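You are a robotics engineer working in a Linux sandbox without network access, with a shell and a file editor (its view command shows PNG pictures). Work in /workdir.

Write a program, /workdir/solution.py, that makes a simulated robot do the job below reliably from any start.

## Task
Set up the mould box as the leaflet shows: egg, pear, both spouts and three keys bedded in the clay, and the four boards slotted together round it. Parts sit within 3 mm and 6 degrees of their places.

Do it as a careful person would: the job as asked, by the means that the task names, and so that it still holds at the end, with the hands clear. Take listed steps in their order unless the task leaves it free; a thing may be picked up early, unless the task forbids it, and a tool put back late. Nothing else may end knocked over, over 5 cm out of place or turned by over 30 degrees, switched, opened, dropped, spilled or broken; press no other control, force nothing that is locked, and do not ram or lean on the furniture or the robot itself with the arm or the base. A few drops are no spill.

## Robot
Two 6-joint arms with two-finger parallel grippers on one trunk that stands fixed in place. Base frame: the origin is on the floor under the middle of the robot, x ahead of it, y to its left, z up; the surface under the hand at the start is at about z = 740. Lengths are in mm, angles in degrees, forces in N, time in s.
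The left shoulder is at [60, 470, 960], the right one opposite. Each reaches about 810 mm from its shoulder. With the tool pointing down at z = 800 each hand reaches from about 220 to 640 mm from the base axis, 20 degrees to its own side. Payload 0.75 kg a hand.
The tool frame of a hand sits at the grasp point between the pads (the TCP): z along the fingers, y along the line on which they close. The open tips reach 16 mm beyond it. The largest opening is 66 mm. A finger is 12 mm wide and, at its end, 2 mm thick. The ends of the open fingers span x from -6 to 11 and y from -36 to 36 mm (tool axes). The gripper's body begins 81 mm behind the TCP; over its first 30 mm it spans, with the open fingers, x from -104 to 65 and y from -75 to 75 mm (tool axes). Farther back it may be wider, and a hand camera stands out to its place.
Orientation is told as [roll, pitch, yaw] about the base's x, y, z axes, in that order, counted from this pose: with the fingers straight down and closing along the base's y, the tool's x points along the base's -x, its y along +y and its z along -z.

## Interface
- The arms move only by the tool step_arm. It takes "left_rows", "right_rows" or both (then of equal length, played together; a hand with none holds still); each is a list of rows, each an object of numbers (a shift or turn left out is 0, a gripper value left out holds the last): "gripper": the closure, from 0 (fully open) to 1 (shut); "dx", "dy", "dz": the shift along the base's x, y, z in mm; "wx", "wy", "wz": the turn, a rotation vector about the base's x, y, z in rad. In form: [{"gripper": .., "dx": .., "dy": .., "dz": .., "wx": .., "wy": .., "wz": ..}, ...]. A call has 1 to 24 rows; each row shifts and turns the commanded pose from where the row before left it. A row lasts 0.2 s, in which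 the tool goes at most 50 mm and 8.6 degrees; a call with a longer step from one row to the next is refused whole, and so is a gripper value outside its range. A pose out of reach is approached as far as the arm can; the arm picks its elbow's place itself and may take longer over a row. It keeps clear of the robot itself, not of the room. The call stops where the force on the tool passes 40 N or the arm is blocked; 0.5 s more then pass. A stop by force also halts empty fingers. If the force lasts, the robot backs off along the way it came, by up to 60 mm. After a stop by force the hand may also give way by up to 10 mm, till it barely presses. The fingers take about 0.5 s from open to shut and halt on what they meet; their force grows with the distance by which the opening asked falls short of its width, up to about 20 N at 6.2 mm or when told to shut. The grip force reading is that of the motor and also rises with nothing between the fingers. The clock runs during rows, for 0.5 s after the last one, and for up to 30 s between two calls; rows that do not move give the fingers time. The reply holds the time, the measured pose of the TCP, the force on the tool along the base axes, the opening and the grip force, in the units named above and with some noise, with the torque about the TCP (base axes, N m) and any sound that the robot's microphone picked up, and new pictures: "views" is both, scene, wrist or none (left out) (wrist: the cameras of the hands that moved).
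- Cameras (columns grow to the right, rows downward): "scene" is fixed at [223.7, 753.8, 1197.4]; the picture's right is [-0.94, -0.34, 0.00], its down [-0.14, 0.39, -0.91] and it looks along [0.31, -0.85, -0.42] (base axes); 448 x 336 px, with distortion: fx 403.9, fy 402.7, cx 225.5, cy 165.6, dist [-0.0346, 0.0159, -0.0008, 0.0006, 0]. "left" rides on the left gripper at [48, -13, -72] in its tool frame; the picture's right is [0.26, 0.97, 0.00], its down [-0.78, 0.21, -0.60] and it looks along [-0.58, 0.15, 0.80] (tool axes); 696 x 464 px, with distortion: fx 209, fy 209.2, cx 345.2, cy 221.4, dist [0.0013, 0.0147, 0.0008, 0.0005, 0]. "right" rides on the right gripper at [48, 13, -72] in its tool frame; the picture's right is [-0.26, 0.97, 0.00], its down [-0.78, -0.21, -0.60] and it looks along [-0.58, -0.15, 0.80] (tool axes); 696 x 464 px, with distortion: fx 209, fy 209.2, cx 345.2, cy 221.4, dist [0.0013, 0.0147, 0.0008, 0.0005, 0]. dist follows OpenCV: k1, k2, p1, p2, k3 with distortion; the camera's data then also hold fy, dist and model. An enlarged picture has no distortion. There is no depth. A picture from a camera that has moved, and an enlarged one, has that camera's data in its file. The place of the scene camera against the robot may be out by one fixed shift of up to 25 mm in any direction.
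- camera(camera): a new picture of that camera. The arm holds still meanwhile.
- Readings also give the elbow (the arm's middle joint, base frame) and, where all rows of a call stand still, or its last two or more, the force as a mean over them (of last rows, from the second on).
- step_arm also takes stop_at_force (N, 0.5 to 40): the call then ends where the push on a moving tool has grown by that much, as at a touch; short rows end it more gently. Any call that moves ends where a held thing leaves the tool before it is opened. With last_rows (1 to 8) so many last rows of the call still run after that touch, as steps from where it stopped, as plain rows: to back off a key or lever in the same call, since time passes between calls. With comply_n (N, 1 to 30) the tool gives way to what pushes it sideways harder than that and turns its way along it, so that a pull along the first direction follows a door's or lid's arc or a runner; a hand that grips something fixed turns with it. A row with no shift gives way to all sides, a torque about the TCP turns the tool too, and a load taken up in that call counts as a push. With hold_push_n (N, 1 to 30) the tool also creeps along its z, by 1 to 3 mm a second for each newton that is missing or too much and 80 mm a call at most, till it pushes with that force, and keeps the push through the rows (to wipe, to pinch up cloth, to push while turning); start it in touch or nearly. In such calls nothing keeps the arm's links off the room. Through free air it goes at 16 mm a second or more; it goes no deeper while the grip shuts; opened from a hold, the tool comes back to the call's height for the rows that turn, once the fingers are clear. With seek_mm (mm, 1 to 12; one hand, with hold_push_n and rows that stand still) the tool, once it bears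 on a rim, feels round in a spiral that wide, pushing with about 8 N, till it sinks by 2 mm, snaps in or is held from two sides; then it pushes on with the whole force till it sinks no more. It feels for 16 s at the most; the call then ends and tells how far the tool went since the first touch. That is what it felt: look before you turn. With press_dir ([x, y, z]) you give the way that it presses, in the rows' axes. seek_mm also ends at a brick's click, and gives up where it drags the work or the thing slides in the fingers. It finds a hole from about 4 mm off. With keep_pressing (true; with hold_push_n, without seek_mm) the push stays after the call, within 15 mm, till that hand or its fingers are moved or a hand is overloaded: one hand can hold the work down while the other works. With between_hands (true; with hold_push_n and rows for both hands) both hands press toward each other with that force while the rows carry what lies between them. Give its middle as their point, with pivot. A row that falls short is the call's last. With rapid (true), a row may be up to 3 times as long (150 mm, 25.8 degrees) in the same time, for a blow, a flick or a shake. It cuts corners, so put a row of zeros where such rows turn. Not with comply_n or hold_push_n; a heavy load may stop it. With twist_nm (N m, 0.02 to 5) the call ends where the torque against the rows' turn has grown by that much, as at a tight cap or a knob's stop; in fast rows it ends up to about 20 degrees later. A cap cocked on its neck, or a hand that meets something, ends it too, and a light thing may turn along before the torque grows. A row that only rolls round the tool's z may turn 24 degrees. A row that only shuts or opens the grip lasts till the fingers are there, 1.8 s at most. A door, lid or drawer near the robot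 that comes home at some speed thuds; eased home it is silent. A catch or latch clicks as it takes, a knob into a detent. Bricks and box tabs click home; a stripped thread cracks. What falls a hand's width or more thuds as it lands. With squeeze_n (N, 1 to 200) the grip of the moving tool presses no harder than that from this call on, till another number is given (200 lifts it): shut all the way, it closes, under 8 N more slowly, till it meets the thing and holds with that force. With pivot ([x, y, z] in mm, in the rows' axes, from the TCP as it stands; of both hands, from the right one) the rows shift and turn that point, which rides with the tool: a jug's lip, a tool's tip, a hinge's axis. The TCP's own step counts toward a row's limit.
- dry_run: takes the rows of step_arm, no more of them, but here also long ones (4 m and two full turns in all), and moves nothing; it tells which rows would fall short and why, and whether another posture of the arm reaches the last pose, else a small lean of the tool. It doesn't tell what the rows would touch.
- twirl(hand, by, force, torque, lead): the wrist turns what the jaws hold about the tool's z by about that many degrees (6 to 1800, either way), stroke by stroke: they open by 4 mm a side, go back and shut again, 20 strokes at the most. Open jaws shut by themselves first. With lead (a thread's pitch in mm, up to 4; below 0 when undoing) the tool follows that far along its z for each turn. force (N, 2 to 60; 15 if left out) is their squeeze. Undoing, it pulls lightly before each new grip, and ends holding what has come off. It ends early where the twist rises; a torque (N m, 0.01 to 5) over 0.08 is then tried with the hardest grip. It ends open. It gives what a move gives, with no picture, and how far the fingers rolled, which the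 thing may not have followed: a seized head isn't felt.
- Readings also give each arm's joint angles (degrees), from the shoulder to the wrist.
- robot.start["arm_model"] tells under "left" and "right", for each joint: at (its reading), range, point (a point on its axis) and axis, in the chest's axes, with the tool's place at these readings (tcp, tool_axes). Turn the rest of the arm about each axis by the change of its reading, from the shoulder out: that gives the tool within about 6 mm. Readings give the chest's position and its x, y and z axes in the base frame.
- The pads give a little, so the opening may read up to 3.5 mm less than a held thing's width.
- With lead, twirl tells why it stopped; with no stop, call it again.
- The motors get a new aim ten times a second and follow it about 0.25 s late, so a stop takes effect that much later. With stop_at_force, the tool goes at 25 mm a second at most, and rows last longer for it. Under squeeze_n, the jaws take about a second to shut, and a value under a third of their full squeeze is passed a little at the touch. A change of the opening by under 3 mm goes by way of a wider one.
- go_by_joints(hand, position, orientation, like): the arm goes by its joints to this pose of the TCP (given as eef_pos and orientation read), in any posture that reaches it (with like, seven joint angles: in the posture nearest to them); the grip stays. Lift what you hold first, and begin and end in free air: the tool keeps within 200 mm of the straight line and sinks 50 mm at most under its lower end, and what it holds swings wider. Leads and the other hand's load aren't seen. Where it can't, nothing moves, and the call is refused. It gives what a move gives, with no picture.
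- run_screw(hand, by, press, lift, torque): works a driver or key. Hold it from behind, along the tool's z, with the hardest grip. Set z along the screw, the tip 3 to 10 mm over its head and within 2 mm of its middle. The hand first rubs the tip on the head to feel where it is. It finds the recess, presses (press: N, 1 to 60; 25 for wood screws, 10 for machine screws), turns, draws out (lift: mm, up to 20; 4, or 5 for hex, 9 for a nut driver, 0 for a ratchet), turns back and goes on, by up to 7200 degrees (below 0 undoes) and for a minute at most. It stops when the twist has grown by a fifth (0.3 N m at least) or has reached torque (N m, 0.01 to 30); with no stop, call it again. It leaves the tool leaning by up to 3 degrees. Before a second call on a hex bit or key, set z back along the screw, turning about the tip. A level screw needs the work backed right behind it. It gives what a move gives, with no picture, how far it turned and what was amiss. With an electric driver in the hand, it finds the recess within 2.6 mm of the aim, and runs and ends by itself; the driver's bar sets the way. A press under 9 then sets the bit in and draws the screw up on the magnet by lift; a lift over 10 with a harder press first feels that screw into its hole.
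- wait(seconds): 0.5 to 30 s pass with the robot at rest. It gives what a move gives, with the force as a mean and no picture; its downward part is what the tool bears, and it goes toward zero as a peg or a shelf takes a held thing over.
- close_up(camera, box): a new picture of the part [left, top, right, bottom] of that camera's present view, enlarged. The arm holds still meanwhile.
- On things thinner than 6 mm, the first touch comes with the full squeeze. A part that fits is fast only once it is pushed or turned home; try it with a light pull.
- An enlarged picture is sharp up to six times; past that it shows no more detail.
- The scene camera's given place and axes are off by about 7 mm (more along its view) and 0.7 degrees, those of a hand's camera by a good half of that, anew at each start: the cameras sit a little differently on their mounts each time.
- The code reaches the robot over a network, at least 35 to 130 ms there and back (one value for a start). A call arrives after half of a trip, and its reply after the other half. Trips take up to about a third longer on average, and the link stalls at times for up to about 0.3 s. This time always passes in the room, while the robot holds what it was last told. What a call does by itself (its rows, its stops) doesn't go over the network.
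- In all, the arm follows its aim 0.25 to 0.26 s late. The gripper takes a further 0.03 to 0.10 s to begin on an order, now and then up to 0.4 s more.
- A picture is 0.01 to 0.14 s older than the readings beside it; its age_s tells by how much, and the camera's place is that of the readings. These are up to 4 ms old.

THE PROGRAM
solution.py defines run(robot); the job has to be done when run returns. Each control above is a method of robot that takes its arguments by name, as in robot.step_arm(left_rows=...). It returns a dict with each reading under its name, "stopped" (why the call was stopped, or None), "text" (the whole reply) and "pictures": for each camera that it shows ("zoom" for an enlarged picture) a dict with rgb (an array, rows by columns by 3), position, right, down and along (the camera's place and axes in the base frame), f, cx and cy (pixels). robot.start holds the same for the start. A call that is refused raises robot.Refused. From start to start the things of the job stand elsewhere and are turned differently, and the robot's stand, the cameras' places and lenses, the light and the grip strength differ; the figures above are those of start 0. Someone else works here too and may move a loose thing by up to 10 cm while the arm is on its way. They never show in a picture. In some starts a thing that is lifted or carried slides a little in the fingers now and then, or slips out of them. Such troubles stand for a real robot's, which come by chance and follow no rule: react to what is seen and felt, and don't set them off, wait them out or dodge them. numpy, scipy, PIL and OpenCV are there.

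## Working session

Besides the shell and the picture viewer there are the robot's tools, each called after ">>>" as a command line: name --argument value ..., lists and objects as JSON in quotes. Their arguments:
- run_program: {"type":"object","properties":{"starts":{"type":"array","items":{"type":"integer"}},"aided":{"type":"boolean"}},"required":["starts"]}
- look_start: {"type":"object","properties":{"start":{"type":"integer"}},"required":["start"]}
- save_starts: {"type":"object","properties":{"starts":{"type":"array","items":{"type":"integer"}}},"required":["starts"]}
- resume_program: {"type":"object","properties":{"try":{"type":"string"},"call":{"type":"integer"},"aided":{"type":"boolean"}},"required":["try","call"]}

Start 0 reads:
time_s: 0.0
left_eef_pos: [281.7, 66.5, 1069.7]
left_orientation: [1.1, 0.7, -0.3]
left_ft_force: [0.1, 0.3, -0.5]
left_moment: [0.01, -0.02, -0.04]
left_finger_gap: 66.0
left_finger_force: 0.1
left_joint angles: [61.2, 22.5, 0.0, 57.0, 0.1, 101.8, 60.9]
left_elbow: [142.1, 321.0, 1214.2]
right_eef_pos: [314.6, -162.0, 1083.8]
right_orientation: [-0.9, 0.7, 0.2]
right_ft_force: [-0.9, -1.2, -0.2]
right_moment: [-0.02, 0.01, 0.0]
right_finger_gap: 66.0
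right_finger_force: 0.0
right_joint angles: [50.5, 9.1, 0.0, 73.9, 0.0, 98.2, 50.2]
right_elbow: [127.9, -388.0, 1247.0]
chest position: [-0.0, -0.1, 960.0]
chest axes: [[1.0, -0.0002, 0.0], [0.0002, 1.0, 0.0], [0.0, 0.0, 1.0]]
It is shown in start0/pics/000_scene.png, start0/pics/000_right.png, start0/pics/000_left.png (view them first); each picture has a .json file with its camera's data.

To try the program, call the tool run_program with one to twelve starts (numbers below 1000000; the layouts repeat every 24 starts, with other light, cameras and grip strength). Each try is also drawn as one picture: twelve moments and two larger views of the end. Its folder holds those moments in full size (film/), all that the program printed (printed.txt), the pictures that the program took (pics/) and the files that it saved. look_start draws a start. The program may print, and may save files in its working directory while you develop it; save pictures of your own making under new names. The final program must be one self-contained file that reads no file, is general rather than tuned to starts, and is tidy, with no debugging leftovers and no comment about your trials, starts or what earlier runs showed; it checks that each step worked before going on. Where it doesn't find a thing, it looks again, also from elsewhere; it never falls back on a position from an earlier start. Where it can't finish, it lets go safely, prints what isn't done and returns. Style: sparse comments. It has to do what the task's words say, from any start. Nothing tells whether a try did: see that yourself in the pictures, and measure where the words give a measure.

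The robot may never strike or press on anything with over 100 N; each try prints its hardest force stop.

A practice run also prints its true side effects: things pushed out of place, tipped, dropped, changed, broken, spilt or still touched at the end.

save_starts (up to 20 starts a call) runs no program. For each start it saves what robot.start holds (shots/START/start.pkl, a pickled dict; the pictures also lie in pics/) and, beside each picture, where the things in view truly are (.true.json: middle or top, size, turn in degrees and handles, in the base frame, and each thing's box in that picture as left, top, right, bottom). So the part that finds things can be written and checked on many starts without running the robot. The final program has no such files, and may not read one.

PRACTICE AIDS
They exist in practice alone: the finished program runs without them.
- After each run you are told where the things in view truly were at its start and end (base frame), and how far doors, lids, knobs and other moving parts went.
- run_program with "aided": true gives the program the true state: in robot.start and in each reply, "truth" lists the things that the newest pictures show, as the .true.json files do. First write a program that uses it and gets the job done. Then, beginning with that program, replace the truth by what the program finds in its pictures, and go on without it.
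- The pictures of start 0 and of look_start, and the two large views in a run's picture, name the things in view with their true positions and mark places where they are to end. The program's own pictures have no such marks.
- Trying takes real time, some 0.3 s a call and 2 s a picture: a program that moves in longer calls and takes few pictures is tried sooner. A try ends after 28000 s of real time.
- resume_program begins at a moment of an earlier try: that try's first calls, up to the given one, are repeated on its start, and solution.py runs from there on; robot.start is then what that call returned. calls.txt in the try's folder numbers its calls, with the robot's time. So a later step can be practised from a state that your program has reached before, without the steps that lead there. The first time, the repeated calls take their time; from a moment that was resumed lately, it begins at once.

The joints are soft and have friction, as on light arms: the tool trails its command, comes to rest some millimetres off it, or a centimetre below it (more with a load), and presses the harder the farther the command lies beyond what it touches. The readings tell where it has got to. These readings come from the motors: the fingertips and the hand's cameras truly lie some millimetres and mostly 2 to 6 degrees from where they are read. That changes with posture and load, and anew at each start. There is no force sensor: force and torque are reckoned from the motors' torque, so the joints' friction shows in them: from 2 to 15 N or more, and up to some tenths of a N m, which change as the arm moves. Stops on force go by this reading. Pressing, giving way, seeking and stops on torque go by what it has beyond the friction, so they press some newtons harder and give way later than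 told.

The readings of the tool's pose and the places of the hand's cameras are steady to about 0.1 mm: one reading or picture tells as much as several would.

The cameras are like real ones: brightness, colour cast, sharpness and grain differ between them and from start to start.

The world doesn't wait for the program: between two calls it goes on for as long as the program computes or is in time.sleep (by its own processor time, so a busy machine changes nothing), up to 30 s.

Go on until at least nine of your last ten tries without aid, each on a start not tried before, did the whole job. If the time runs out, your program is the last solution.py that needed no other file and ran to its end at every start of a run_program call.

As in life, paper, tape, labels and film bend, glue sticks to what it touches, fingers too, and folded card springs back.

```bash
cd /workdir; ls -laR . | head -100; nproc; free -g; python3 -c "import cv2, scipy, numpy; print(cv2.__version__, scipy.__version__, numpy.__version__)"; python3 --version
```

```text
.:
total 16
drwxr-xr-x  4 agent agent 4096 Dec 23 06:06 .
drwxr-xr-x 22 root  root  4096 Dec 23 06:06 ..
drwxr-xr-x  2 agent agent 4096 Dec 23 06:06 pics
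drwxr-xr-x  3 agent agent 4096 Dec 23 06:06 start0

./pics:
total 8
drwxr-xr-x 2 agent agent 4096 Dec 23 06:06 .
drwxr-xr-x 4 agent agent 4096 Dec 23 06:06 ..

./start0:
total 12
drwxr-xr-x 3 agent agent 4096 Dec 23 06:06 .
drwxr-xr-x 4 agent agent 4096 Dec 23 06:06 ..
drwxr-xr-x 2 agent agent 4096 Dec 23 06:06 pics

./start0/pics:
total 1108
drwxr-xr-x 2 agent agent   4096 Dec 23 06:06 .
drwxr-xr-x 3 agent agent   4096 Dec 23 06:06 ..
-rw-r--r-- 1 agent agent    272 Jan  1  1970 000_left.json
-rw-r--r-- 1 agent agent 457564 Jan  1  1970 000_left.png
-rw-r--r-- 1 agent agent    276 Jan  1  1970 000_right.json
-rw-r--r-- 1 agent agent 429919 Jan  1  1970 000_right.png
-rw-r--r-- 1 agent agent    275 Jan  1  1970 000_scene.json
-rw-r--r-- 1 agent agent 224769 Jan  1  1970 000_scene.png
2
               total        used        free      shared  buff/cache   available
Mem:               3           0           3           0           0           3
Swap:              0           0           0
4.12.0 1.16.1 2.3.5
Python 3.13.15
```

View /workdir/start0/pics/000_scene.png

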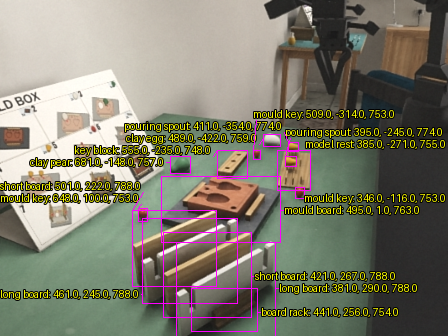

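View /workdir/start0/pics/000_right.png

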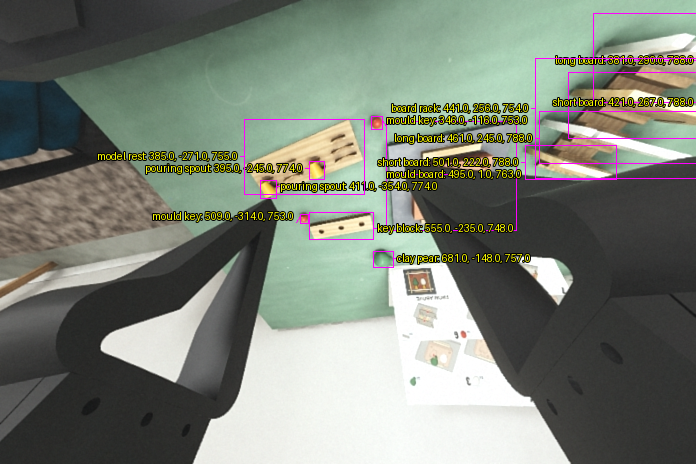

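View /workdir/start0/pics/000_left.png

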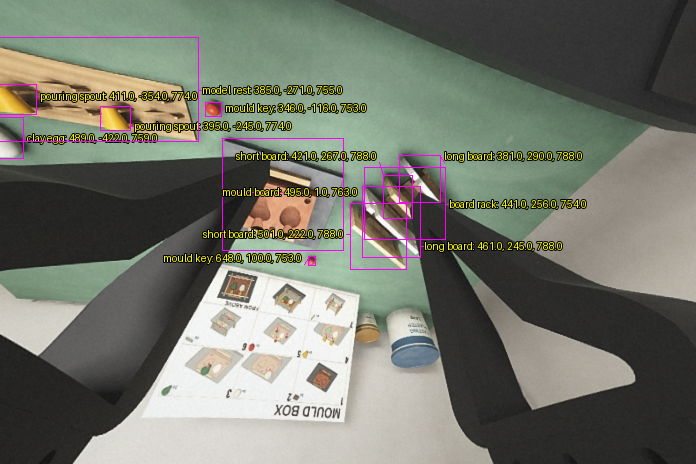

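>>> save_starts --starts '[0,1,2,3,4,5,6,7,8,9,10,11]'

```text
shots/0: start.pkl, pics/000_scene.true.json, pics/000_right.true.json, pics/000_left.true.json
shots/1: start.pkl, pics/000_scene.true.json, pics/000_right.true.json, pics/000_left.true.json
shots/2: start.pkl, pics/000_scene.true.json, pics/000_right.true.json, pics/000_left.true.json
shots/3: start.pkl, pics/000_scene.true.json, pics/000_right.true.json, pics/000_left.true.json
shots/4: start.pkl, pics/000_scene.true.json, pics/000_right.true.json, pics/000_left.true.json
shots/5: start.pkl, pics/000_scene.true.json, pics/000_right.true.json, pics/000_left.true.json
shots/6: start.pkl, pics/000_scene.true.json, pics/000_right.true.json, pics/000_left.true.json
shots/7: start.pkl, pics/000_scene.true.json, pics/000_right.true.json, pics/000_left.true.json
shots/8: start.pkl, pics/000_scene.true.json, pics/000_right.true.json, pics/000_left.true.json
shots/9: start.pkl, pics/000_scene.true.json, pics/000_right.true.json, pics/000_left.true.json
shots/10: start.pkl, pics/000_scene.true.json, pics/000_right.true.json, pics/000_left.true.json
shots/11: start.pkl, pics/000_scene.true.json, pics/000_right.true.json, pics/000_left.true.json
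```

```bash
cd /workdir; cat start0/pics/*.json; ls -R shots | head -40
```

```text
{"position": [235.0, 52.9, 1141.3], "right": [-0.2511, 0.9677, 0.0214], "down": [0.7831, 0.1901, 0.5921], "along": [0.5689, 0.1654, -0.8056], "f": 209.0, "cx": 345.2, "cy": 221.4, "fy": 209.2, "dist": [0.0013, 0.0147, 0.0008, 0.0005, 0], "model": "radial", "age_s": 0.134}{"position": [266.3, -148.8, 1157.0], "right": [0.2521, 0.9675, -0.0187], "down": [0.7831, -0.1927, 0.5913], "along": [0.5685, -0.1637, -0.8063], "f": 209.0, "cx": 345.2, "cy": 221.4, "fy": 209.2, "dist": [0.0013, 0.0147, 0.0008, 0.0005, 0], "model": "radial", "age_s": 0.128}{"position": [223.7, 753.8, 1197.4], "right": [-0.9398, -0.3417, 0.0], "down": [-0.1424, 0.3916, -0.909], "along": [0.3106, -0.8543, -0.4167], "f": 403.9, "cx": 225.5, "cy": 165.6, "fy": 402.7, "dist": [-0.0346, 0.0159, -0.0008, 0.0006, 0], "model": "radial", "age_s": 0.115}shots:
0
1
10
11
2
3
4
5
6
7
8
9

shots/0:
pics
start.pkl

shots/0/pics:
000_left.json
000_left.png
000_left.true.json
000_right.json
000_right.png
000_right.true.json
000_scene.json
000_scene.png
000_scene.true.json

shots/1:
pics
start.pkl

shots/1/pics:
000_left.json
000_left.png
000_left.true.json
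000_right.json
000_right.png
000_right.true.json
```

```bash
cd /workdir; cat shots/0/pics/000_scene.true.json; echo; python3 -c "
import pickle
s=pickle.load(open('shots/0/start.pkl','rb'))
for k,v in s.items():
    if k=='pictures':
        for c,p in v.items(): print(c,{a:(b.shape if a=='rgb' else b) for a,b in p.items()})
    else: print(k,repr(v))
"
```

```text
{"time_s": 0.0, "things": [{"name": "mould board", "centre": [495.0, 1.0, 763.0], "size": [220.0, 200.0, 46.0], "yaw": -93.0, "tilt": 0, "foot_top_z": [740.0, 786.0], "box": [161, 176, 280, 242]}, {"name": "clay egg", "centre": [489.0, -422.0, 759.0], "size": [40.0, 52.0, 40.0], "yaw": -75.0, "tilt": 17, "foot_top_z": [730.0, 787.0], "box": [263, 134, 280, 146]}, {"name": "pouring spout", "centre": [395.0, -245.0, 774.0], "size": [26.0, 27.0, 26.0], "yaw": -82.0, "tilt": 0, "foot_top_z": [761.0, 787.0], "box": [285, 156, 296, 166]}, {"name": "clay pear", "centre": [681.0, -148.0, 757.0], "size": [42.0, 56.0, 42.0], "yaw": 129.0, "tilt": 33, "foot_top_z": [720.0, 793.0], "box": [170, 156, 190, 173]}, {"name": "pouring spout", "centre": [411.0, -354.0, 774.0], "size": [26.0, 27.0, 26.0], "yaw": -82.0, "tilt": 0, "foot_top_z": [761.0, 787.0], "box": [288, 142, 298, 151]}, {"name": "mould key", "centre": [648.0, 100.0, 753.0], "size": [19.0, 19.0, 26.0], "yaw": -155.0, "tilt": 0, "foot_top_z": [740.0, 765.0], "box": [138, 208, 147, 221]}, {"name": "mould key", "centre": [509.0, -314.0, 753.0], "size": [19.0, 19.0, 26.0], "yaw": -94.0, "tilt": 0, "foot_top_z": [740.0, 765.0], "box": [253, 150, 260, 159]}, {"name": "mould key", "centre": [346.0, -116.0, 753.0], "size": [19.0, 19.0, 26.0], "yaw": -90.0, "tilt": 0, "foot_top_z": [740.0, 765.0], "box": [295, 187, 304, 198]}, {"name": "long board", "centre": [381.0,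 290.0, 788.0], "size": [188.0, 9.0, 80.0], "yaw": -119.0, "tilt": 0, "foot_top_z": [748.0, 828.0], "box": [176, 242, 275, 338]}, {"name": "short board", "centre": [421.0, 267.0, 788.0], "size": [168.0, 9.0, 80.0], "yaw": -119.0, "tilt": 0, "foot_top_z": [748.0, 828.0], "box": [163, 232, 251, 317]}, {"name": "long board", "centre": [461.0, 245.0, 788.0], "size": [188.0, 9.0, 80.0], "yaw": -119.0, "tilt": 0, "foot_top_z": [748.0, 828.0], "box": [142, 218, 237, 303]}, {"name": "short board", "centre": [501.0, 222.0, 788.0], "size": [168.0, 9.0, 80.0], "yaw": -119.0, "tilt": 0, "foot_top_z": [748.0, 828.0], "box": [132, 210, 216, 286]}, {"name": "model rest", "centre": [385.0, -271.0, 755.0], "size": [230.0, 80.0, 30.0], "yaw": -82.0, "tilt": 0, "foot_top_z": [740.0, 770.0], "box": [277, 150, 310, 190]}, {"name": "board rack", "centre": [441.0, 256.0, 754.0], "size": [80.0, 180.0, 28.0], "yaw": -119.0, "tilt": 0, "foot_top_z": [740.0, 768.0], "box": [191, 288, 257, 331]}, {"name": "key block", "centre": [555.0, -235.0, 748.0], "size": [150.0, 40.0, 16.0], "yaw": -90.0, "tilt": 0, "foot_top_z": [740.0, 756.0], "box": [217, 150, 247, 178]}]}
stopped None
text 'time_s: 0.0\nleft_eef_pos: [281.7, 66.5, 1069.7]\nleft_orientation: [1.1, 0.7, -0.3]\nleft_ft_force: [0.1, 0.3, -0.5]\nleft_moment: [0.01, -0.02, -0.04]\nleft_finger_gap: 66.0\nleft_finger_force: 0.1\nleft_joint angles: [61.2, 22.5, 0.0, 57.0, 0.1, 101.8, 60.9]\nleft_elbow: [142.1, 321.0, 1214.2]\nright_eef_pos: [314.6, -162.0, 1083.8]\nright_orientation: [-0.9, 0.7, 0.2]\nright_ft_force: [-0.9, -1.2, -0.2]\nright_moment: [-0.02, 0.01, 0.0]\nright_finger_gap: 66.0\nright_finger_force: 0.0\nright_joint angles: [50.5, 9.1, 0.0, 73.9, 0.0, 98.2, 50.2]\nright_elbow: [127.9, -388.0, 1247.0]\nchest position: [-0.0, -0.1, 960.0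]\nchest axes: [[1.0, -0.0002, 0.0], [0.0002, 1.0, 0.0], [0.0, 0.0, 1.0]]'
time_s 0.0
left_eef_pos [281.7, 66.5, 1069.7]
left_orientation [1.1, 0.7, -0.3]
left_ft_force [0.1, 0.3, -0.5]
left_moment [0.01, -0.02, -0.04]
left_finger_gap 66.0
left_finger_force 0.1
left_joint angles [61.2, 22.5, 0.0, 57.0, 0.1, 101.8, 60.9]
left_elbow [142.1, 321.0, 1214.2]
right_eef_pos [314.6, -162.0, 1083.8]
right_orientation [-0.9, 0.7, 0.2]
right_ft_force [-0.9, -1.2, -0.2]
right_moment [-0.02, 0.01, 0.0]
right_finger_gap 66.0
right_finger_force 0.0
right_joint angles [50.5, 9.1, 0.0, 73.9, 0.0, 98.2, 50.2]
right_elbow [127.9, -388.0, 1247.0]
chest position [-0.0, -0.1, 960.0]
chest axes [[1.0, -0.0002, 0.0], [0.0002, 1.0, 0.0], [0.0, 0.0, 1.0]]
scene {'position': array([ 223.7,  753.8, 1197.4]), 'right': array([-0.9398, -0.3417,  0.    ]), 'down': array([-0.1424,  0.3916, -0.909 ]), 'along': array([ 0.3106, -0.8543, -0.4167]), 'f': 403.9, 'cx': 225.5, 'cy': 165.6, 'fy': 402.7, 'dist': array([-0.0346,  0.0159, -0.0008,  0.0006,  0.    ]), 'model': 'radial', 'age_s': 0.115, 'rgb': (336, 448, 3)}
right {'position': array([ 266.3, -148.8, 1157. ]), 'right': array([ 0.2521,  0.9675, -0.0187]), 'down': array([ 0.7831, -0.1927,  0.5913]), 'along': array([ 0.5685, -0.1637, -0.8063]), 'f': 209.0, 'cx': 345.2, 'cy': 221.4, 'fy': 209.2, 'dist': array([0.0013, 0.0147, 0.0008, 0.0005, 0.    ]), 'model': 'radial', 'age_s': 0.128, 'rgb': (464, 696, 3)}
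left {'position': array([ 235. ,   52.9, 1141.3]), 'right': array([-0.2511,  0.9677,  0.0214]), 'down': array([0.7831, 0.1901, 0.5921]), 'along': array([ 0.5689,  0.1654, -0.8056]), 'f': 209.0, 'cx': 345.2, 'cy': 221.4, 'fy': 209.2, 'dist': array([0.0013, 0.0147, 0.0008, 0.0005, 0.    ]), 'model': 'radial', 'age_s': 0.134, 'rgb': (464, 696, 3)}
arm_model {'left': {'at': [61.21, 22.51, 0.0, 56.96, 0.09, 101.85, 60.92], 'range': [[-175.0, 175.0], [-104.0, 70.0], [0.0, 0.0], [2.0, 178.0], [-175.0, 175.0], [-105.0, 126.0], [-175.0, 175.0]], 'point': [[60.0, 470.0, -48.0], [60.0, 470.0, 0.0], [60.0, 470.0, 0.0], [141.8, 321.1, 254.4], [236.5, 148.8, 290.9], [283.8, 62.7, 309.2], [282.5, 64.7, 204.5]], 'axis': [[0.0, 0.0, -1.0], [0.8764, 0.4816, 0.0], [0.0, 0.0, 0.0], [0.8764, 0.4816, 0.0], [-0.4735, 0.8616, -0.1828], [0.8765, 0.4813, -0.0016], [0.0125, -0.0193, 0.9997]], 'slides': [False, False, False, False, False, False, False], 'tcp': [281.4, 66.5, 109.5], 'tool_axes': [[-0.9999, 0.0045, 0.0118], [0.0047, 0.9998, 0.0192], [-0.0117, 0.0193, -0.9997]]}, 'right': {'at': [50.46, 9.1, 0.0, 73.85, -0.03, 98.22, 50.18], 'range': [[-175.0, 175.0], [-104.0, 70.0], [0.0, 0.0], [2.0, 178.0], [-175.0, 175.0], [-105.0, 126.0], [-175.0, 175.0]], 'point': [[60.0, -470.0, -48.0], [60.0, -470.0, 0.0], [60.0, -470.0, 0.0], [127.6, -388.1, 286.8], [254.0, -235.0, 311.4], [317.2, -158.5, 323.6], [315.9, -160.2, 218.9]], 'axis': [[0.0, 0.0, 1.0], [-0.7711, 0.6367, 0.0], [0.0, 0.0, 0.0], [-0.7711, 0.6367, 0.0], [0.6319, 0.7653, 0.1228], [-0.7711, 0.6367, -0.0006], [-0.0126, -0.0162, -0.9998]], 'slides': [False, False, False, False, False, False, False], 'tcp': [314.8, -161.7, 123.9], 'tool_axes': [[-0.9999, -0.0038, 0.0118], [-0.004, 0.9999, -0.0161], [-0.0118, -0.0162, -0.9998]]}}
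```

```bash
cd /workdir; mkdir -p v; python3 -c "
import cv2,numpy as np
ims=[cv2.imread(f'shots/{i}/pics/000_scene.png') for i in range(12)]
g=np.vstack([np.hstack(ims[r*4:r*4+4]) for r in range(3)])
cv2.imwrite('v/a.png',g)
"
```

```text
(no output)
```

View /workdir/v/a.png

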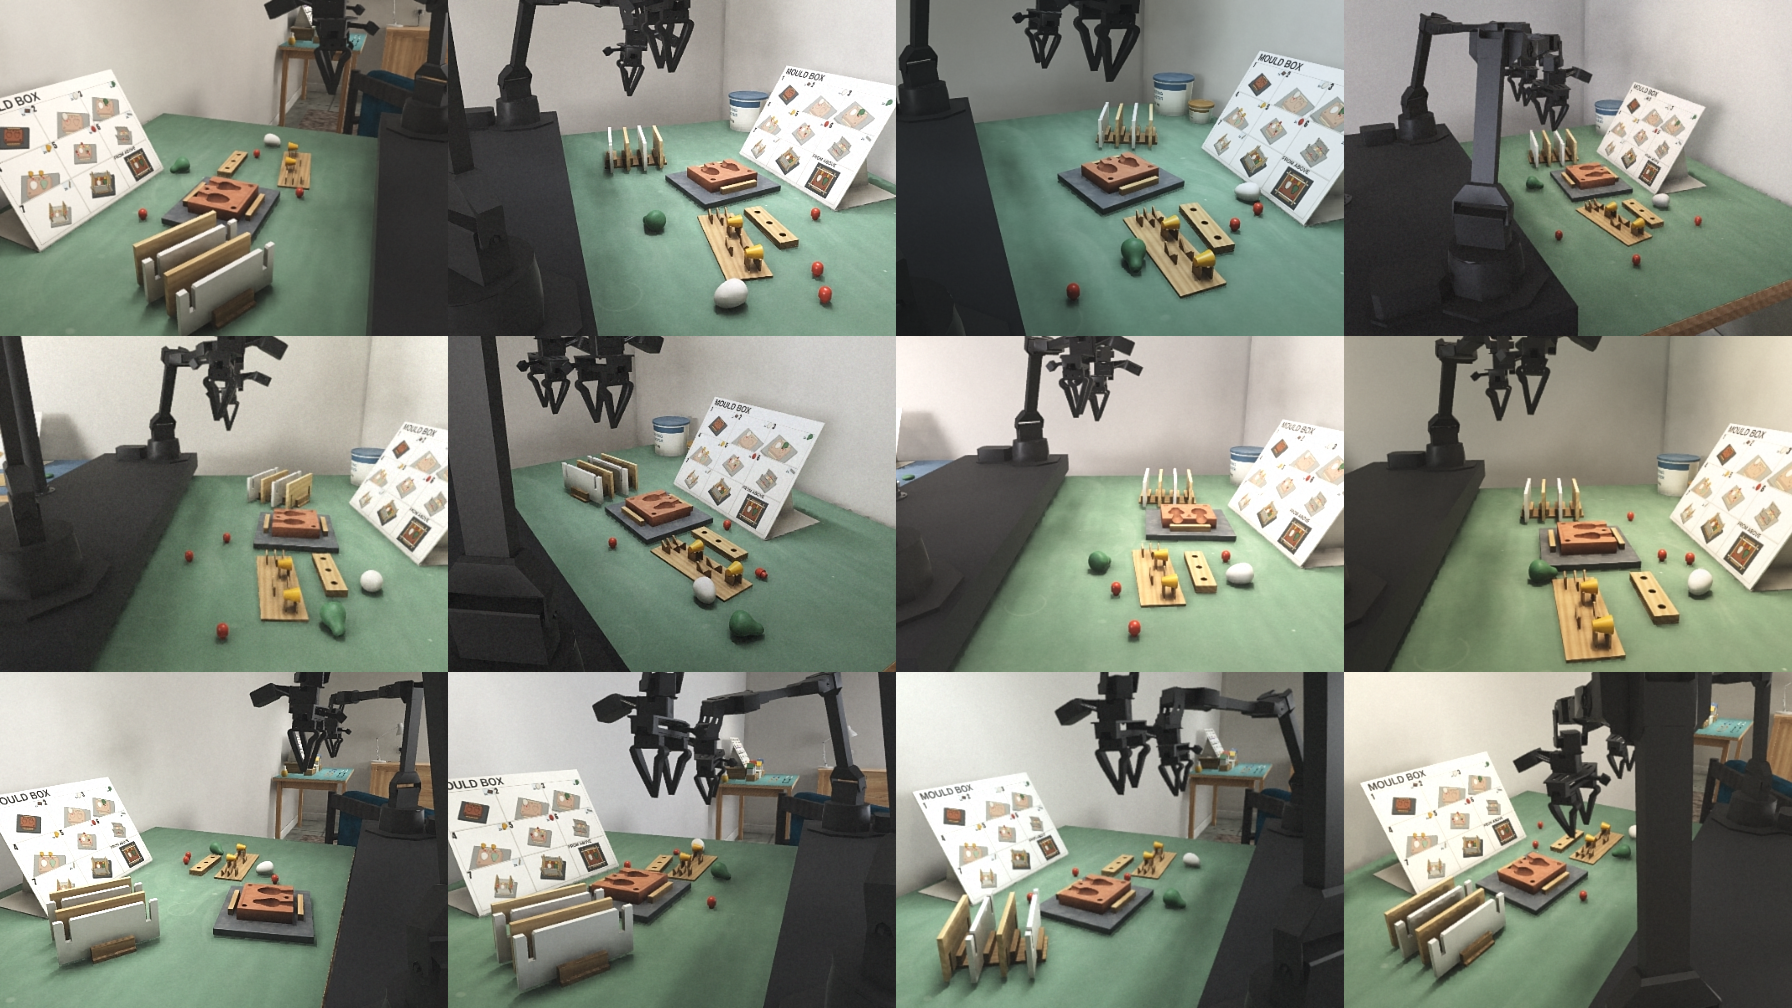

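>>> save_starts --starts '[12,13,14,15,16,17,18,19,20,21,22,23]'

```text
shots/12: start.pkl, pics/000_scene.true.json, pics/000_right.true.json, pics/000_left.true.json
shots/13: start.pkl, pics/000_scene.true.json, pics/000_right.true.json, pics/000_left.true.json
shots/14: start.pkl, pics/000_scene.true.json, pics/000_right.true.json, pics/000_left.true.json
shots/15: start.pkl, pics/000_scene.true.json, pics/000_right.true.json, pics/000_left.true.json
shots/16: start.pkl, pics/000_scene.true.json, pics/000_right.true.json, pics/000_left.true.json
shots/17: start.pkl, pics/000_scene.true.json, pics/000_right.true.json, pics/000_left.true.json
shots/18: start.pkl, pics/000_scene.true.json, pics/000_right.true.json, pics/000_left.true.json
shots/19: start.pkl, pics/000_scene.true.json, pics/000_right.true.json, pics/000_left.true.json
shots/20: start.pkl, pics/000_scene.true.json, pics/000_right.true.json, pics/000_left.true.json
shots/21: start.pkl, pics/000_scene.true.json, pics/000_right.true.json, pics/000_left.true.json
shots/22: start.pkl, pics/000_scene.true.json, pics/000_right.true.json, pics/000_left.true.json
shots/23: start.pkl, pics/000_scene.true.json, pics/000_right.true.json, pics/000_left.true.json
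```

```bash
cd /workdir; cat > tab.py <<'E'
import json,pickle,glob,os
for i in range(24):
    seen={}
    for c in ('scene','left','right'):
        for t in json.load(open(f'shots/{i}/pics/000_{c}.true.json'))['things']:
            seen[(t['name'],tuple(t['centre']))]=t
    s=pickle.load(open(f'shots/{i}/start.pkl','rb'))
    print('---',i,'L',s['left_eef_pos'],'R',s['right_eef_pos'],'scene',s['pictures']['scene']['position'], s['chest position'], s['arm_model']['left']['point'][1])
    print('; '.join(f"{k[0].replace('mould ','').replace('pouring ','').replace('clay ','')} {tuple(int(x) for x in k[1])} y{t['yaw']:.0f} t{t['tilt']}" for k,t in sorted(seen.items())))
E
python3 tab.py
```

```text
--- 0 L [281.7, 66.5, 1069.7] R [314.6, -162.0, 1083.8] scene [ 223.7  753.8 1197.4] [-0.0, -0.1, 960.0] [60.0, 470.0, 0.0]
board rack (441, 256, 754) y-119 t0; egg (489, -422, 759) y-75 t17; pear (681, -148, 757) y129 t33; key block (555, -235, 748) y-90 t0; long board (381, 290, 788) y-119 t0; long board (461, 245, 788) y-119 t0; model rest (385, -271, 755) y-82 t0; board (495, 1, 763) y-93 t0; key (346, -116, 753) y-90 t0; key (509, -314, 753) y-94 t0; key (648, 100, 753) y-155 t0; spout (395, -245, 774) y-82 t0; spout (411, -354, 774) y-82 t0; short board (421, 267, 788) y-119 t0; short board (501, 222, 788) y-119 t0
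--- 1 L [343.9, 78.5, 989.2] R [341.4, -241.6, 1087.6] scene [ 163.2 -869.9 1153.4] [-0.1, -0.0, 960.0] [60.0, 470.0, 0.0]
board rack (381, 245, 754) y-98 t0; egg (383, -418, 759) y-84 t17; pear (332, -150, 757) y-146 t35; key block (555, -235, 748) y-90 t0; long board (313, 254, 788) y-98 t0; long board (404, 242, 788) y-98 t0; model rest (456, -262, 755) y-98 t0; board (552, -1, 763) y10 t0; key (523, -458, 753) y113 t0; key (552, -399, 753) y125 t0; key (670, -228, 753) y128 t0; spout (457, -348, 774) y-98 t0; spout (473, -239, 774) y-98 t0; short board (359, 248, 788) y-98 t0; short board (450, 235, 788) y-98 t0
--- 2 L [332.7, 118.2, 1015.4] R [350.0, -228.4, 1056.7] scene [ 153.6 -744.  1139.5] [-0.0, -0.0, 960.0] [60.0, 470.0, 0.0]
board rack (600, 273, 754) y-117 t0; egg (687, -168, 759) y-143 t17; pear (375, -275, 757) y-17 t20; key block (538, -233, 748) y-97 t0; long board (538, 304, 788) y-117 t0; long board (620, 262, 788) y-117 t0; model rest (447, -260, 755) y-91 t0; board (465, 6, 763) y12 t0; key (261, -313, 753) y-96 t0; key (588, -257, 753) y42 t0; key (667, -228, 753) y-159 t0; spout (458, -346, 774) y-91 t0; spout (461, -236, 774) y-91 t0; short board (579, 283, 788) y-117 t0; short board (661, 241, 788) y-117 t0
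--- 3 L [337.9, 103.0, 1021.7] R [332.7, -116.0, 1006.9] scene [  -72.6 -1112.   1314.2] [0.1, 0.1, 960.0] [60.0, 470.0, 0.0]
board rack (507, 280, 754) y-104 t0; egg (635, -209, 759) y-148 t17; pear (353, 61, 757) y64 t20; key block (555, -235, 748) y-90 t0; long board (440, 297, 788) y-104 t0; long board (529, 275, 788) y-104 t0; model rest (457, -238, 755) y-82 t0; board (523, 16, 763) y-95 t0; key (295, -254, 753) y-18 t0; key (411, -428, 753) y162 t0; key (660, -344, 753) y-142 t0; spout (467, -212, 774) y-82 t0; spout (483, -320, 774) y-82 t0; short board (485, 286, 788) y-104 t0; short board (574, 264, 788) y-104 t0
--- 4 L [345.6, 71.1, 1015.8] R [336.4, -248.4, 1073.3] scene [ 394.  -942.8 1110.5] [-0.2, 0.1, 959.9] [60.0, 470.0, 0.0]
board rack (507, 219, 754) y-125 t0; egg (629, -329, 759) y156 t17; pear (529, -450, 757) y7 t20; key block (555, -285, 748) y-90 t0; long board (451, 259, 788) y-125 t0; long board (526, 206, 788) y-125 t0; model rest (450, -320, 755) y-90 t0; board (516, -65, 763) y83 t0; key (258, -224, 753) y-42 t0; key (338, -123, 753) y55 t0; key (348, -477, 753) y171 t0; spout (463, -405, 774) y-90 t0; spout (463, -295, 774) y-90 t0; short board (488, 232, 788) y-125 t0; short board (564, 180, 788) y-125 t0
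--- 5 L [283.2, 61.2, 1053.1] R [305.6, -177.6, 1067.8] scene [  26.6 -790.3 1193.1] [-0.1, -0.2, 960.2] [60.0, 470.0, 0.0]
board rack (468, 252, 754) y-77 t0; egg (409, -338, 759) y-12 t17; pear (411, -448, 757) y41 t34; key block (551, -204, 748) y-88 t0; long board (400, 237, 788) y-77 t0; long board (490, 257, 788) y-77 t0; model rest (460, -248, 755) y-84 t0; board (513, 1, 763) y-89 t0; key (347, -75, 753) y60 t0; key (547, -345, 749) y-175 t90; key (623, -151, 753) y101 t0; spout (471, -222, 774) y-84 t0; spout (482, -331, 774) y-84 t0; short board (445, 247, 788) y-77 t0; short board (535, 267, 788) y-77 t0
--- 6 L [337.2, 104.0, 1035.1] R [317.7, -156.2, 1068.6] scene [ 404.2 -938.2 1110.8] [0.1, -0.0, 960.0] [60.0, 470.0, 0.0]
board rack (543, 263, 754) y-96 t0; egg (626, -271, 759) y-96 t17; pear (355, -207, 757) y146 t20; key block (555, -235, 748) y-90 t0; long board (474, 271, 788) y-96 t0; long board (566, 261, 788) y-96 t0; model rest (466, -242, 755) y-87 t0; board (570, 29, 763) y177 t0; key (388, -315, 753) y55 t0; key (419, -435, 753) y-175 t0; key (623, -181, 753) y-171 t0; spout (478, -216, 774) y-87 t0; spout (483, -326, 774) y-87 t0; short board (520, 266, 788) y-96 t0; short board (611, 256, 788) y-96 t0
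--- 7 L [286.7, 35.0, 1041.1] R [359.5, -212.8, 1061.8] scene [ 346.2 -905.8 1077.1] [-0.1, 0.0, 959.9] [60.0, 470.0, 0.0]
board rack (414, 170, 754) y-93 t0; egg (645, -321, 759) y-40 t17; pear (375, -241, 757) y171 t78; key block (555, -335, 748) y-90 t0; long board (345, 173, 788) y-93 t0; long board (437, 168, 788) y-93 t0; model rest (431, -367, 755) y-89 t0; board (471, -107, 763) y-90 t0; key (625, -184, 753) y-124 t0; key (627, 85, 753) y-116 t0; key (676, -207, 753) y-95 t0; spout (444, -342, 774) y-89 t0; spout (446, -452, 774) y-89 t0; short board (391, 171, 788) y-93 t0; short board (483, 166, 788) y-93 t0
--- 8 L [279.3, 75.7, 1086.2] R [311.7, -731.9, 1060.8] scene [ 156.6  759.1 1127.6] [0.0, -0.0, 959.8] [60.0, 470.0, 0.0]
egg (421, -189, 759) y116 t17; pear (621, -312, 757) y-121 t20; long board (576, 296, 788) y-127 t0; long board (650, 241, 788) y-127 t0; board (348, 45, 763) y102 t0; key (376, -135, 753) y-153 t0; key (673, -184, 753) y137 t0; key (688, -228, 753) y-16 t0; spout (526, -199, 774) y-86 t0; spout (534, -309, 774) y-86 t0; short board (613, 269, 788) y-127 t0; short board (687, 214, 788) y-127 t0
--- 9 L [369.5, 194.9, 1018.4] R [380.7, -169.3, 960.2] scene [ 147.   784.6 1078.6] [-0.1, 0.1, 959.9] [60.0, 470.0, 0.0]
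board rack (522, 269, 754) y-122 t0; egg (487, -439, 759) y-144 t17; pear (359, -204, 757) y-121 t23; key block (542, -238, 748) y-85 t0; leaflet (796, -26, 873) y-105 t0; long board (463, 306, 788) y-122 t0; long board (541, 257, 788) y-122 t0; model rest (454, -271, 755) y-91 t0; board (520, -3, 763) y-96 t0; key (336, -5, 753) y-164 t0; key (540, -378, 749) y-177 t90; key (616, -187, 753) y89 t0; spout (465, -357, 774) y-91 t0; spout (468, -247, 774) y-91 t0; short board (502, 281, 788) y-122 t0; short board (580, 232, 788) y-122 t0
--- 10 L [361.5, 210.5, 1057.9] R [347.1, -59.3, 1008.1] scene [ 118.9  804.6 1134.5] [0.0, -0.0, 960.0] [60.0, 470.0, 0.0]
board rack (573, 320, 754) y-58 t0; egg (356, -278, 759) y-102 t17; pear (326, 0, 757) y-103 t20; key block (555, -185, 748) y-90 t0; long board (514, 284, 788) y-58 t0; long board (592, 332, 788) y-58 t0; model rest (461, -251, 755) y-87 t0; board (499, 65, 763) y-94 t0; key (487, -93, 753) y158 t0; key (637, -73, 753) y-26 t0; key (649, 116, 753) y19 t0; spout (473, -225, 774) y-87 t0; spout (480, -335, 774) y-87 t0; short board (553, 308, 788) y-58 t0; short board (631, 357, 788) y-58 t0
--- 11 L [326.3, 136.4, 989.4] R [387.2, -252.6, 997.0] scene [  39.5  703.4 1252.1] [0.0, -0.0, 960.0] [60.0, 470.0, 0.0]
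board rack (540, 294, 754) y-93 t0; egg (382, -379, 759) y-142 t17; pear (371, -229, 757) y108 t20; key block (555, -235, 748) y-90 t0; long board (471, 297, 788) y-93 t0; long board (563, 292, 788) y-93 t0; model rest (458, -257, 755) y-90 t0; board (514, 20, 763) y-96 t0; key (364, 28, 753) y-113 t0; key (621, -149, 753) y81 t0; key (692, -286, 753) y-135 t0; spout (471, -342, 774) y-90 t0; spout (472, -232, 774) y-90 t0; short board (517, 295, 788) y-93 t0; short board (609, 290, 788) y-93 t0
--- 12 L [349.3, 50.3, 988.9] R [359.2, -272.5, 1018.6] scene [ 242.  -905.8 1074. ] [0.1, -0.0, 960.0] [60.0, 470.0, 0.0]
board rack (550, 190, 754) y-100 t0; egg (362, -335, 759) y56 t17; pear (571, -428, 757) y-89 t20; key block (555, -285, 748) y-90 t0; long board (482, 202, 788) y-100 t0; long board (572, 186, 788) y-100 t0; model rest (461, -334, 755) y-88 t0; board (367, -25, 763) y-7 t0; key (340, -175, 753) y-91 t0; key (489, -168, 753) y167 t0; key (620, -66, 753) y15 t0; spout (474, -308, 774) y-88 t0; spout (478, -418, 774) y-88 t0; short board (527, 194, 788) y-100 t0; short board (618, 179, 788) y-100 t0
--- 13 L [344.3, 78.5, 1016.6] R [372.8, -187.0, 999.4] scene [ 181.6 -846.4 1176.3] [0.1, 0.0, 960.0] [60.0, 470.0, 0.0]
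board rack (532, 212, 754) y-73 t0; egg (554, -405, 759) y30 t17; pear (390, -149, 757) y124 t20; key block (556, -294, 748) y-83 t0; long board (466, 192, 788) y-73 t0; long board (554, 218, 788) y-73 t0; model rest (413, -347, 755) y-84 t0; board (575, -58, 763) y-92 t0; key (286, -49, 753) y123 t0; key (383, -14, 753) y177 t0; key (617, -304, 753) y49 t0; spout (424, -321, 774) y-84 t0; spout (436, -430, 774) y-84 t0; short board (510, 205, 788) y-73 t0; short board (598, 232, 788) y-73 t0
--- 14 L [399.6, 190.7, 988.7] R [265.4, -115.3, 1067.7] scene [ 328.1  790.4 1053.2] [-0.0, -0.0, 960.0] [60.0, 470.0, 0.0]
board rack (357, 203, 754) y-109 t0; egg (299, -373, 759) y110 t78; pear (338, -67, 757) y16 t20; long board (292, 226, 788) y-109 t0; long board (379, 195, 788) y-109 t0; model rest (433, -314, 755) y-89 t0; board (532, -53, 763) y102 t0; key (309, -132, 753) y25 t0; key (369, -460, 753) y124 t0; key (644, -240, 753) y-4 t0; spout (446, -288, 774) y-89 t0; spout (448, -398, 774) y-89 t0; short board (335, 211, 788) y-109 t0; short board (422, 180, 788) y-109 t0
--- 15 L [285.4, 47.1, 1045.1] R [391.7, -293.0, 1046.7] scene [ 396.2 -916.2 1079.6] [0.1, -0.2, 960.1] [60.0, 470.0, 0.0]
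board rack (459, 219, 754) y-94 t0; egg (404, -392, 759) y-27 t17; pear (677, -341, 757) y-175 t20; key block (605, -285, 748) y-90 t0; long board (390, 223, 788) y-94 t0; long board (482, 217, 788) y-94 t0; model rest (456, -324, 755) y-79 t0; board (432, -28, 763) y89 t0; key (556, -183, 753) y-166 t0; key (641, -443, 753) y-102 t0; key (653, -155, 753) y-47 t0; spout (465, -297, 774) y-79 t0; spout (485, -405, 774) y-79 t0; short board (436, 220, 788) y-94 t0; short board (528, 214, 788) y-94 t0
--- 16 L [343.6, 81.2, 1024.5] R [302.7, -182.7, 1077.7] scene [  51.9 -807.4 1090.9] [-0.0, -0.0, 960.1] [60.0, 470.0, 0.0]
board rack (551, 265, 754) y-113 t0; egg (587, -347, 759) y95 t17; pear (424, -385, 757) y-145 t20; key block (555, -235, 748) y-90 t0; long board (488, 292, 788) y-113 t0; long board (572, 256, 788) y-113 t0; model rest (466, -246, 755) y-84 t0; board (503, 4, 763) y-4 t0; key (337, -31, 753) y73 t0; key (341, -115, 753) y-79 t0; key (612, -217, 753) y-48 t0; spout (477, -220, 774) y-84 t0; spout (489, -329, 774) y-84 t0; short board (530, 274, 788) y-113 t0; short board (615, 238, 788) y-113 t0
--- 17 L [348.6, 54.2, 1021.3] R [451.4, -394.4, 1003.1] scene [ 326.9  720.4 1170. ] [-0.1, -0.0, 960.1] [60.0, 470.0, 0.0]
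board rack (481, 164, 754) y-61 t0; egg (433, -366, 759) y-153 t17; pear (584, -427, 757) y105 t20; key block (605, -285, 748) y-90 t0; long board (421, 131, 788) y-61 t0; long board (501, 175, 788) y-61 t0; model rest (497, -328, 755) y-90 t0; board (597, -57, 763) y-88 t0; key (339, -156, 753) y-112 t0; key (361, -306, 753) y166 t0; key (387, -72, 753) y43 t0; spout (510, -413, 774) y-90 t0; spout (511, -303, 774) y-90 t0; short board (461, 153, 788) y-61 t0; short board (541, 198, 788) y-61 t0
--- 18 L [333.4, 118.6, 992.5] R [273.1, -95.8, 1075.4] scene [ 165.6 -791.8 1066.9] [0.0, -0.1, 960.1] [60.0, 470.0, 0.0]
board rack (644, 270, 754) y-109 t0; egg (611, -328, 759) y-84 t17; pear (417, -87, 757) y-169 t20; long board (579, 293, 788) y-109 t0; long board (666, 263, 788) y-109 t0; model rest (477, -217, 755) y-92 t0; board (399, 46, 763) y180 t0; key (501, -394, 753) y-49 t0; key (680, -287, 753) y34 t0; key (736, -224, 753) y-103 t0; spout (488, -302, 774) y-92 t0; spout (491, -192, 774) y-92 t0; short board (622, 278, 788) y-109 t0; short board (709, 247, 788) y-109 t0
--- 19 L [334.0, 115.7, 1048.0] R [412.1, -227.8, 1000.8] scene [ 317.5 -883.1 1194.8] [0.2, -0.1, 960.1] [60.0, 470.0, 0.0]
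board rack (530, 233, 754) y-123 t0; egg (511, -431, 759) y-110 t77; pear (363, -383, 757) y28 t32; key block (543, -330, 748) y-82 t0; leaflet (815, -175, 873) y-91 t0; long board (472, 270, 788) y-123 t0; long board (549, 220, 788) y-123 t0; model rest (450, -320, 755) y-90 t0; board (557, -56, 763) y-12 t0; key (322, -148, 753) y-57 t0; key (352, -56, 753) y-4 t0; key (602, -278, 753) y-92 t0; spout (463, -405, 774) y-90 t0; spout (463, -295, 774) y-90 t0; short board (510, 245, 788) y-123 t0; short board (587, 195, 788) y-123 t0
--- 20 L [296.9, 193.3, 1086.9] R [281.7, -62.5, 1084.4] scene [ 229.   826.7 1180.9] [-0.1, -0.0, 960.1] [60.0, 470.0, 0.0]
board rack (531, 338, 754) y-96 t0; egg (686, -142, 759) y-167 t17; pear (395, -200, 757) y-76 t20; long board (462, 345, 788) y-96 t0; long board (554, 336, 788) y-96 t0; model rest (508, -217, 755) y-91 t0; board (551, 72, 763) y-170 t0; key (279, -51, 753) y-84 t0; key (353, 21, 753) y163 t0; key (704, 174, 753) y73 t0; spout (520, -302, 774) y-91 t0; spout (522, -192, 774) y-91 t0; short board (508, 341, 788) y-96 t0; short board (600, 332, 788) y-96 t0
--- 21 L [319.3, 152.4, 1045.0] R [308.4, -172.3, 1060.7] scene [ 185.5 -873.9 1282.9] [0.1, -0.0, 960.2] [60.0, 470.0, 0.0]
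board rack (493, 255, 754) y-118 t0; egg (573, -398, 759) y6 t17; pear (326, -497, 757) y127 t39; key block (555, -235, 748) y-90 t0; long board (431, 287, 788) y-118 t0; long board (513, 244, 788) y-118 t0; model rest (422, -313, 755) y-94 t0; board (512, 6, 763) y-176 t0; key (303, 70, 753) y-154 t0; key (523, -130, 753) y-73 t0; key (624, -225, 753) y12 t0; spout (430, -399, 774) y-94 t0; spout (438, -290, 774) y-94 t0; short board (472, 265, 788) y-118 t0; short board (554, 223, 788) y-118 t0
--- 22 L [352.4, 16.3, 998.4] R [456.6, -387.0, 1028.1] scene [ 277.4 -934.3 1160.3] [0.0, 0.2, 960.1] [60.0, 470.0, 0.0]
board rack (404, 252, 754) y-97 t0; egg (695, -277, 759) y167 t126; pear (539, -367, 757) y-177 t20; key block (591, -235, 748) y-99 t0; long board (336, 260, 788) y-97 t0; long board (427, 249, 788) y-97 t0; model rest (417, -297, 755) y-101 t0; board (541, -27, 763) y174 t0; key (336, -33, 753) y-23 t0; key (376, -114, 753) y47 t0; key (448, -463, 753) y138 t0; spout (414, -383, 774) y-101 t0; spout (435, -275, 774) y-101 t0; short board (381, 255, 788) y-97 t0; short board (473, 244, 788) y-97 t0
--- 23 L [264.6, 118.7, 1079.2] R [272.7, -95.9, 1069.7] scene [  126.7 -1140.6  1161.3] [0.0, -0.0, 959.9] [60.0, 470.0, 0.0]
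egg (455, -227, 760) y-89 t12; pear (594, 58, 757) y26 t20; key block (516, -259, 748) y-77 t0; long board (489, 306, 788) y-113 t0; long board (574, 271, 788) y-113 t0; model rest (421, -317, 755) y-77 t0; board (376, 7, 763) y-21 t0; key (302, -165, 753) y108 t0; key (613, -207, 753) y-31 t0; key (679, -267, 753) y-159 t0; spout (429, -290, 774) y-77 t0; spout (453, -397, 774) y-77 t0; short board (532, 288, 788) y-113 t0; short board (617, 253, 788) y-113 t0
```

>>> look_start --start 1

```text
time_s: 0.0
left_eef_pos: [343.9, 78.5, 989.2]
left_orientation: [1.0, 0.7, -0.3]
left_ft_force: [-0.4, 1.6, 0.6]
left_moment: [0.04, -0.01, -0.01]
left_finger_gap: 65.9
left_finger_force: 0.0
left_joint angles: [54.1, 26.8, 0.0, 65.6, 0.0, 88.9, 53.8]
left_elbow: [169.9, 318.1, 1201.2]
right_eef_pos: [341.4, -241.6, 1087.6]
right_orientation: [-0.7, 1.0, 0.1]
right_ft_force: [0.3, 0.5, -1.2]
right_moment: [0.0, -0.03, -0.02]
right_finger_gap: 65.9
right_finger_force: 0.0
right_joint angles: [39.0, 1.6, 0.0, 82.8, 0.1, 96.8, 38.9]
right_elbow: [113.1, -426.8, 1258.0]
chest position: [-0.1, -0.0, 960.0]
chest axes: [[1.0, -0.0002, 0.0], [0.0002, 1.0, 0.0], [0.0, 0.0, 1.0]]
pictures: runs/003_start1/pics/000_scene.png, runs/003_start1/pics/000_right.png, runs/003_start1/pics/000_left.png
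```

```bash
cd /workdir; cat > solution.py <<'E'
import numpy as np, pickle
def run(robot):
    s=robot.start
    print([k for k in s])
    for t in s.get('truth',[]): print(t)
    r=robot.close_up(camera='scene', box=[285,60,448,215])
    print(r['text'])
    print({k:v for k,v in r['pictures']['zoom'].items() if k!='rgb'}, r['pictures']['zoom']['rgb'].shape)
    r=robot.close_up(camera='scene', box=[210,140,340,220])
    r=robot.close_up(camera='scene', box=[240,195,360,320])
    r=robot.close_up(camera='scene', box=[140,110,240,185])
    r=robot.close_up(camera='left', box=[150,250,400,440])
    print({k:v for k,v in r['pictures']['zoom'].items() if k!='rgb'}, r['pictures']['zoom']['rgb'].shape)
    r=robot.close_up(camera='right', box=[350,250,600,440])
    print(r['text'])
    print(dir(robot))
E
```

```text
(no output)
```

>>> run_program --starts '[1]' --aided true

```text
start 1: the program ran to its end; ended at 1 s after 6 calls; force stops 0; side effects: none; picture: runs/004_start1/film.png
truly, at the start (base frame, mm): mould board middle [552.0, -1.0, 763.0], turned 10.0 degrees; clay egg middle [383.0, -418.0, 759.0], turned -84.0 degrees; pouring spout middle [473.0, -239.0, 774.0], turned -98.0 degrees; clay pear middle [332.0, -150.0, 757.0], turned -146.0 degrees; pouring spout middle [457.0, -348.0, 774.0], turned -98.0 degrees; mould key middle [523.0, -458.0, 753.0], turned 113.0 degrees; mould key middle [552.0, -399.0, 753.0], turned 125.0 degrees; mould key middle [670.0, -228.0, 753.0], turned 128.0 degrees; long board middle [313.0, 254.0, 788.0], turned -98.0 degrees; short board middle [359.0, 248.0, 788.0], turned -98.0 degrees; long board middle [404.0, 242.0, 788.0], turned -98.0 degrees; short board middle [450.0, 235.0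, 788.0], turned -98.0 degrees; board rack middle [381.0, 245.0, 754.0], turned -98.0 degrees; model rest middle [456.0, -262.0, 755.0], turned -98.0 degrees; key block middle [555.0, -235.0, 748.0], turned -90.0 degrees
truly, at the end (base frame, mm): mould board middle [552.0, -1.0, 763.0], turned 10.0 degrees; clay egg middle [383.0, -418.0, 759.0], turned -84.0 degrees; pouring spout middle [473.0, -239.0, 774.0], turned -98.0 degrees; clay pear middle [332.0, -150.0, 757.0], turned -146.0 degrees; pouring spout middle [457.0, -348.0, 774.0], turned -98.0 degrees; mould key middle [523.0, -458.0, 753.0], turned 113.0 degrees; mould key middle [552.0, -399.0, 753.0], turned 125.0 degrees; mould key middle [670.0, -228.0, 753.0], turned 128.0 degrees; long board middle [313.0, 254.0, 788.0], turned -98.0 degrees; short board middle [359.0, 248.0, 788.0], turned -98.0 degrees; long board middle [404.0, 242.0, 788.0], turned -98.0 degrees; short board middle [450.0, 235.0, 788.0], turned -98.0 degrees; board rack middle [381.0, 245.0, 754.0], turned -98.0 degrees; model rest middle [456.0, -262.0, 755.0], turned -98.0 degrees; key block middle [555.0, -235.0, 748.0], turned -90.0 degrees
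26.0], 'yaw': -98.0, 'tilt': 0, 'foot_top_z': [761.0, 787.0]}
{'name': 'mould key', 'centre': [523.0, -458.0, 753.0], 'size': [19.0, 19.0, 26.0], 'yaw': 113.0, 'tilt': 0, 'foot_top_z': [740.0, 765.0]}
{'name': 'mould key', 'centre': [552.0, -399.0, 753.0], 'size': [19.0, 19.0, 26.0], 'yaw': 125.0, 'tilt': 0, 'foot_top_z': [740.0, 765.0]}
{'name': 'mould key', 'centre': [670.0, -228.0, 753.0], 'size': [19.0, 19.0, 26.0], 'yaw': 128.0, 'tilt': 0, 'foot_top_z': [740.0, 765.0]}
{'name': 'long board', 'centre': [313.0, 254.0, 788.0], 'size': [188.0, 9.0, 80.0], 'yaw': -98.0, 'tilt': 0, 'foot_top_z': [748.0, 828.0]}
{'name': 'short board', 'centre': [359.0, 248.0, 788.0], 'size': [168.0, 9.0, 80.0], 'yaw': -98.0, 'tilt': 0, 'foot_top_z': [748.0, 828.0]}
{'name': 'long board', 'centre': [404.0, 242.0, 788.0], 'size': [188.0, 9.0, 80.0], 'yaw': -98.0, 'tilt': 0, 'foot_top_z': [748.0, 828.0]}
{'name': 'short board', 'centre': [450.0, 235.0, 788.0], 'size': [168.0, 9.0, 80.0], 'yaw': -98.0, 'tilt': 0, 'foot_top_z': [748.0, 828.0]}
{'name': 'board rack', 'centre': [381.0, 245.0, 754.0], 'size': [80.0, 180.0, 28.0], 'yaw': -98.0, 'tilt': 0, 'foot_top_z': [740.0, 768.0]}
{'name': 'model rest', 'centre': [456.0, -262.0, 755.0], 'size': [230.0, 80.0, 30.0], 'yaw': -98.0, 'tilt': 0, 'foot_top_z': [740.0, 770.0]}
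{'name': 'key block', 'centre': [555.0, -235.0, 748.0], 'size': [150.0, 40.0, 16.0], 'yaw': -90.0, 'tilt': 0, 'foot_top_z': [740.0, 756.0]}
2.12 times; it has an f, cx and cy of its own
{'position': array([ 163.2, -869.9, 1153.4]), 'right': array([ 0.9551, -0.2964,  0.    ]), 'down': array([-0.1054, -0.3397, -0.9346]), 'along': array([ 0.277 ,  0.8926, -0.3557]), 'f': 856.0, 'cx': -52.0, 'cy': 226.5, 'age_s': 0.073} (333, 448, 3)
{'position': array([ 297.4,   63.7, 1061.3]), 'right': array([-0.2507,  0.9679,  0.0207]), 'down': array([0.7836, 0.1903, 0.5914]), 'along': array([ 0.5684,  0.1644, -0.8062]), 'f': 517.7, 'cx': 519.3, 'cy': -69.6, 'age_s': 0.029} (460, 696, 3)
2.46 times; it has an f, cx and cy of its own
['Refused', '__class__', '__delattr__', '__dict__', '__dir__', '__doc__', '__eq__', '__firstlineno__', '__format__', '__ge__', '__getattr__', '__getattribute__', '__getstate__', '__gt__', '__hash__', '__init__', '__init_subclass__', '__le__', '__lt__', '__module__', '__ne__', '__new__', '__reduce__', '__reduce_ex__', '__repr__', '__setattr__', '__sizeof__', '__static_attributes__', '__str__', '__subclasshook__', '__weakref__', '_answer', '_n', 'start']
```

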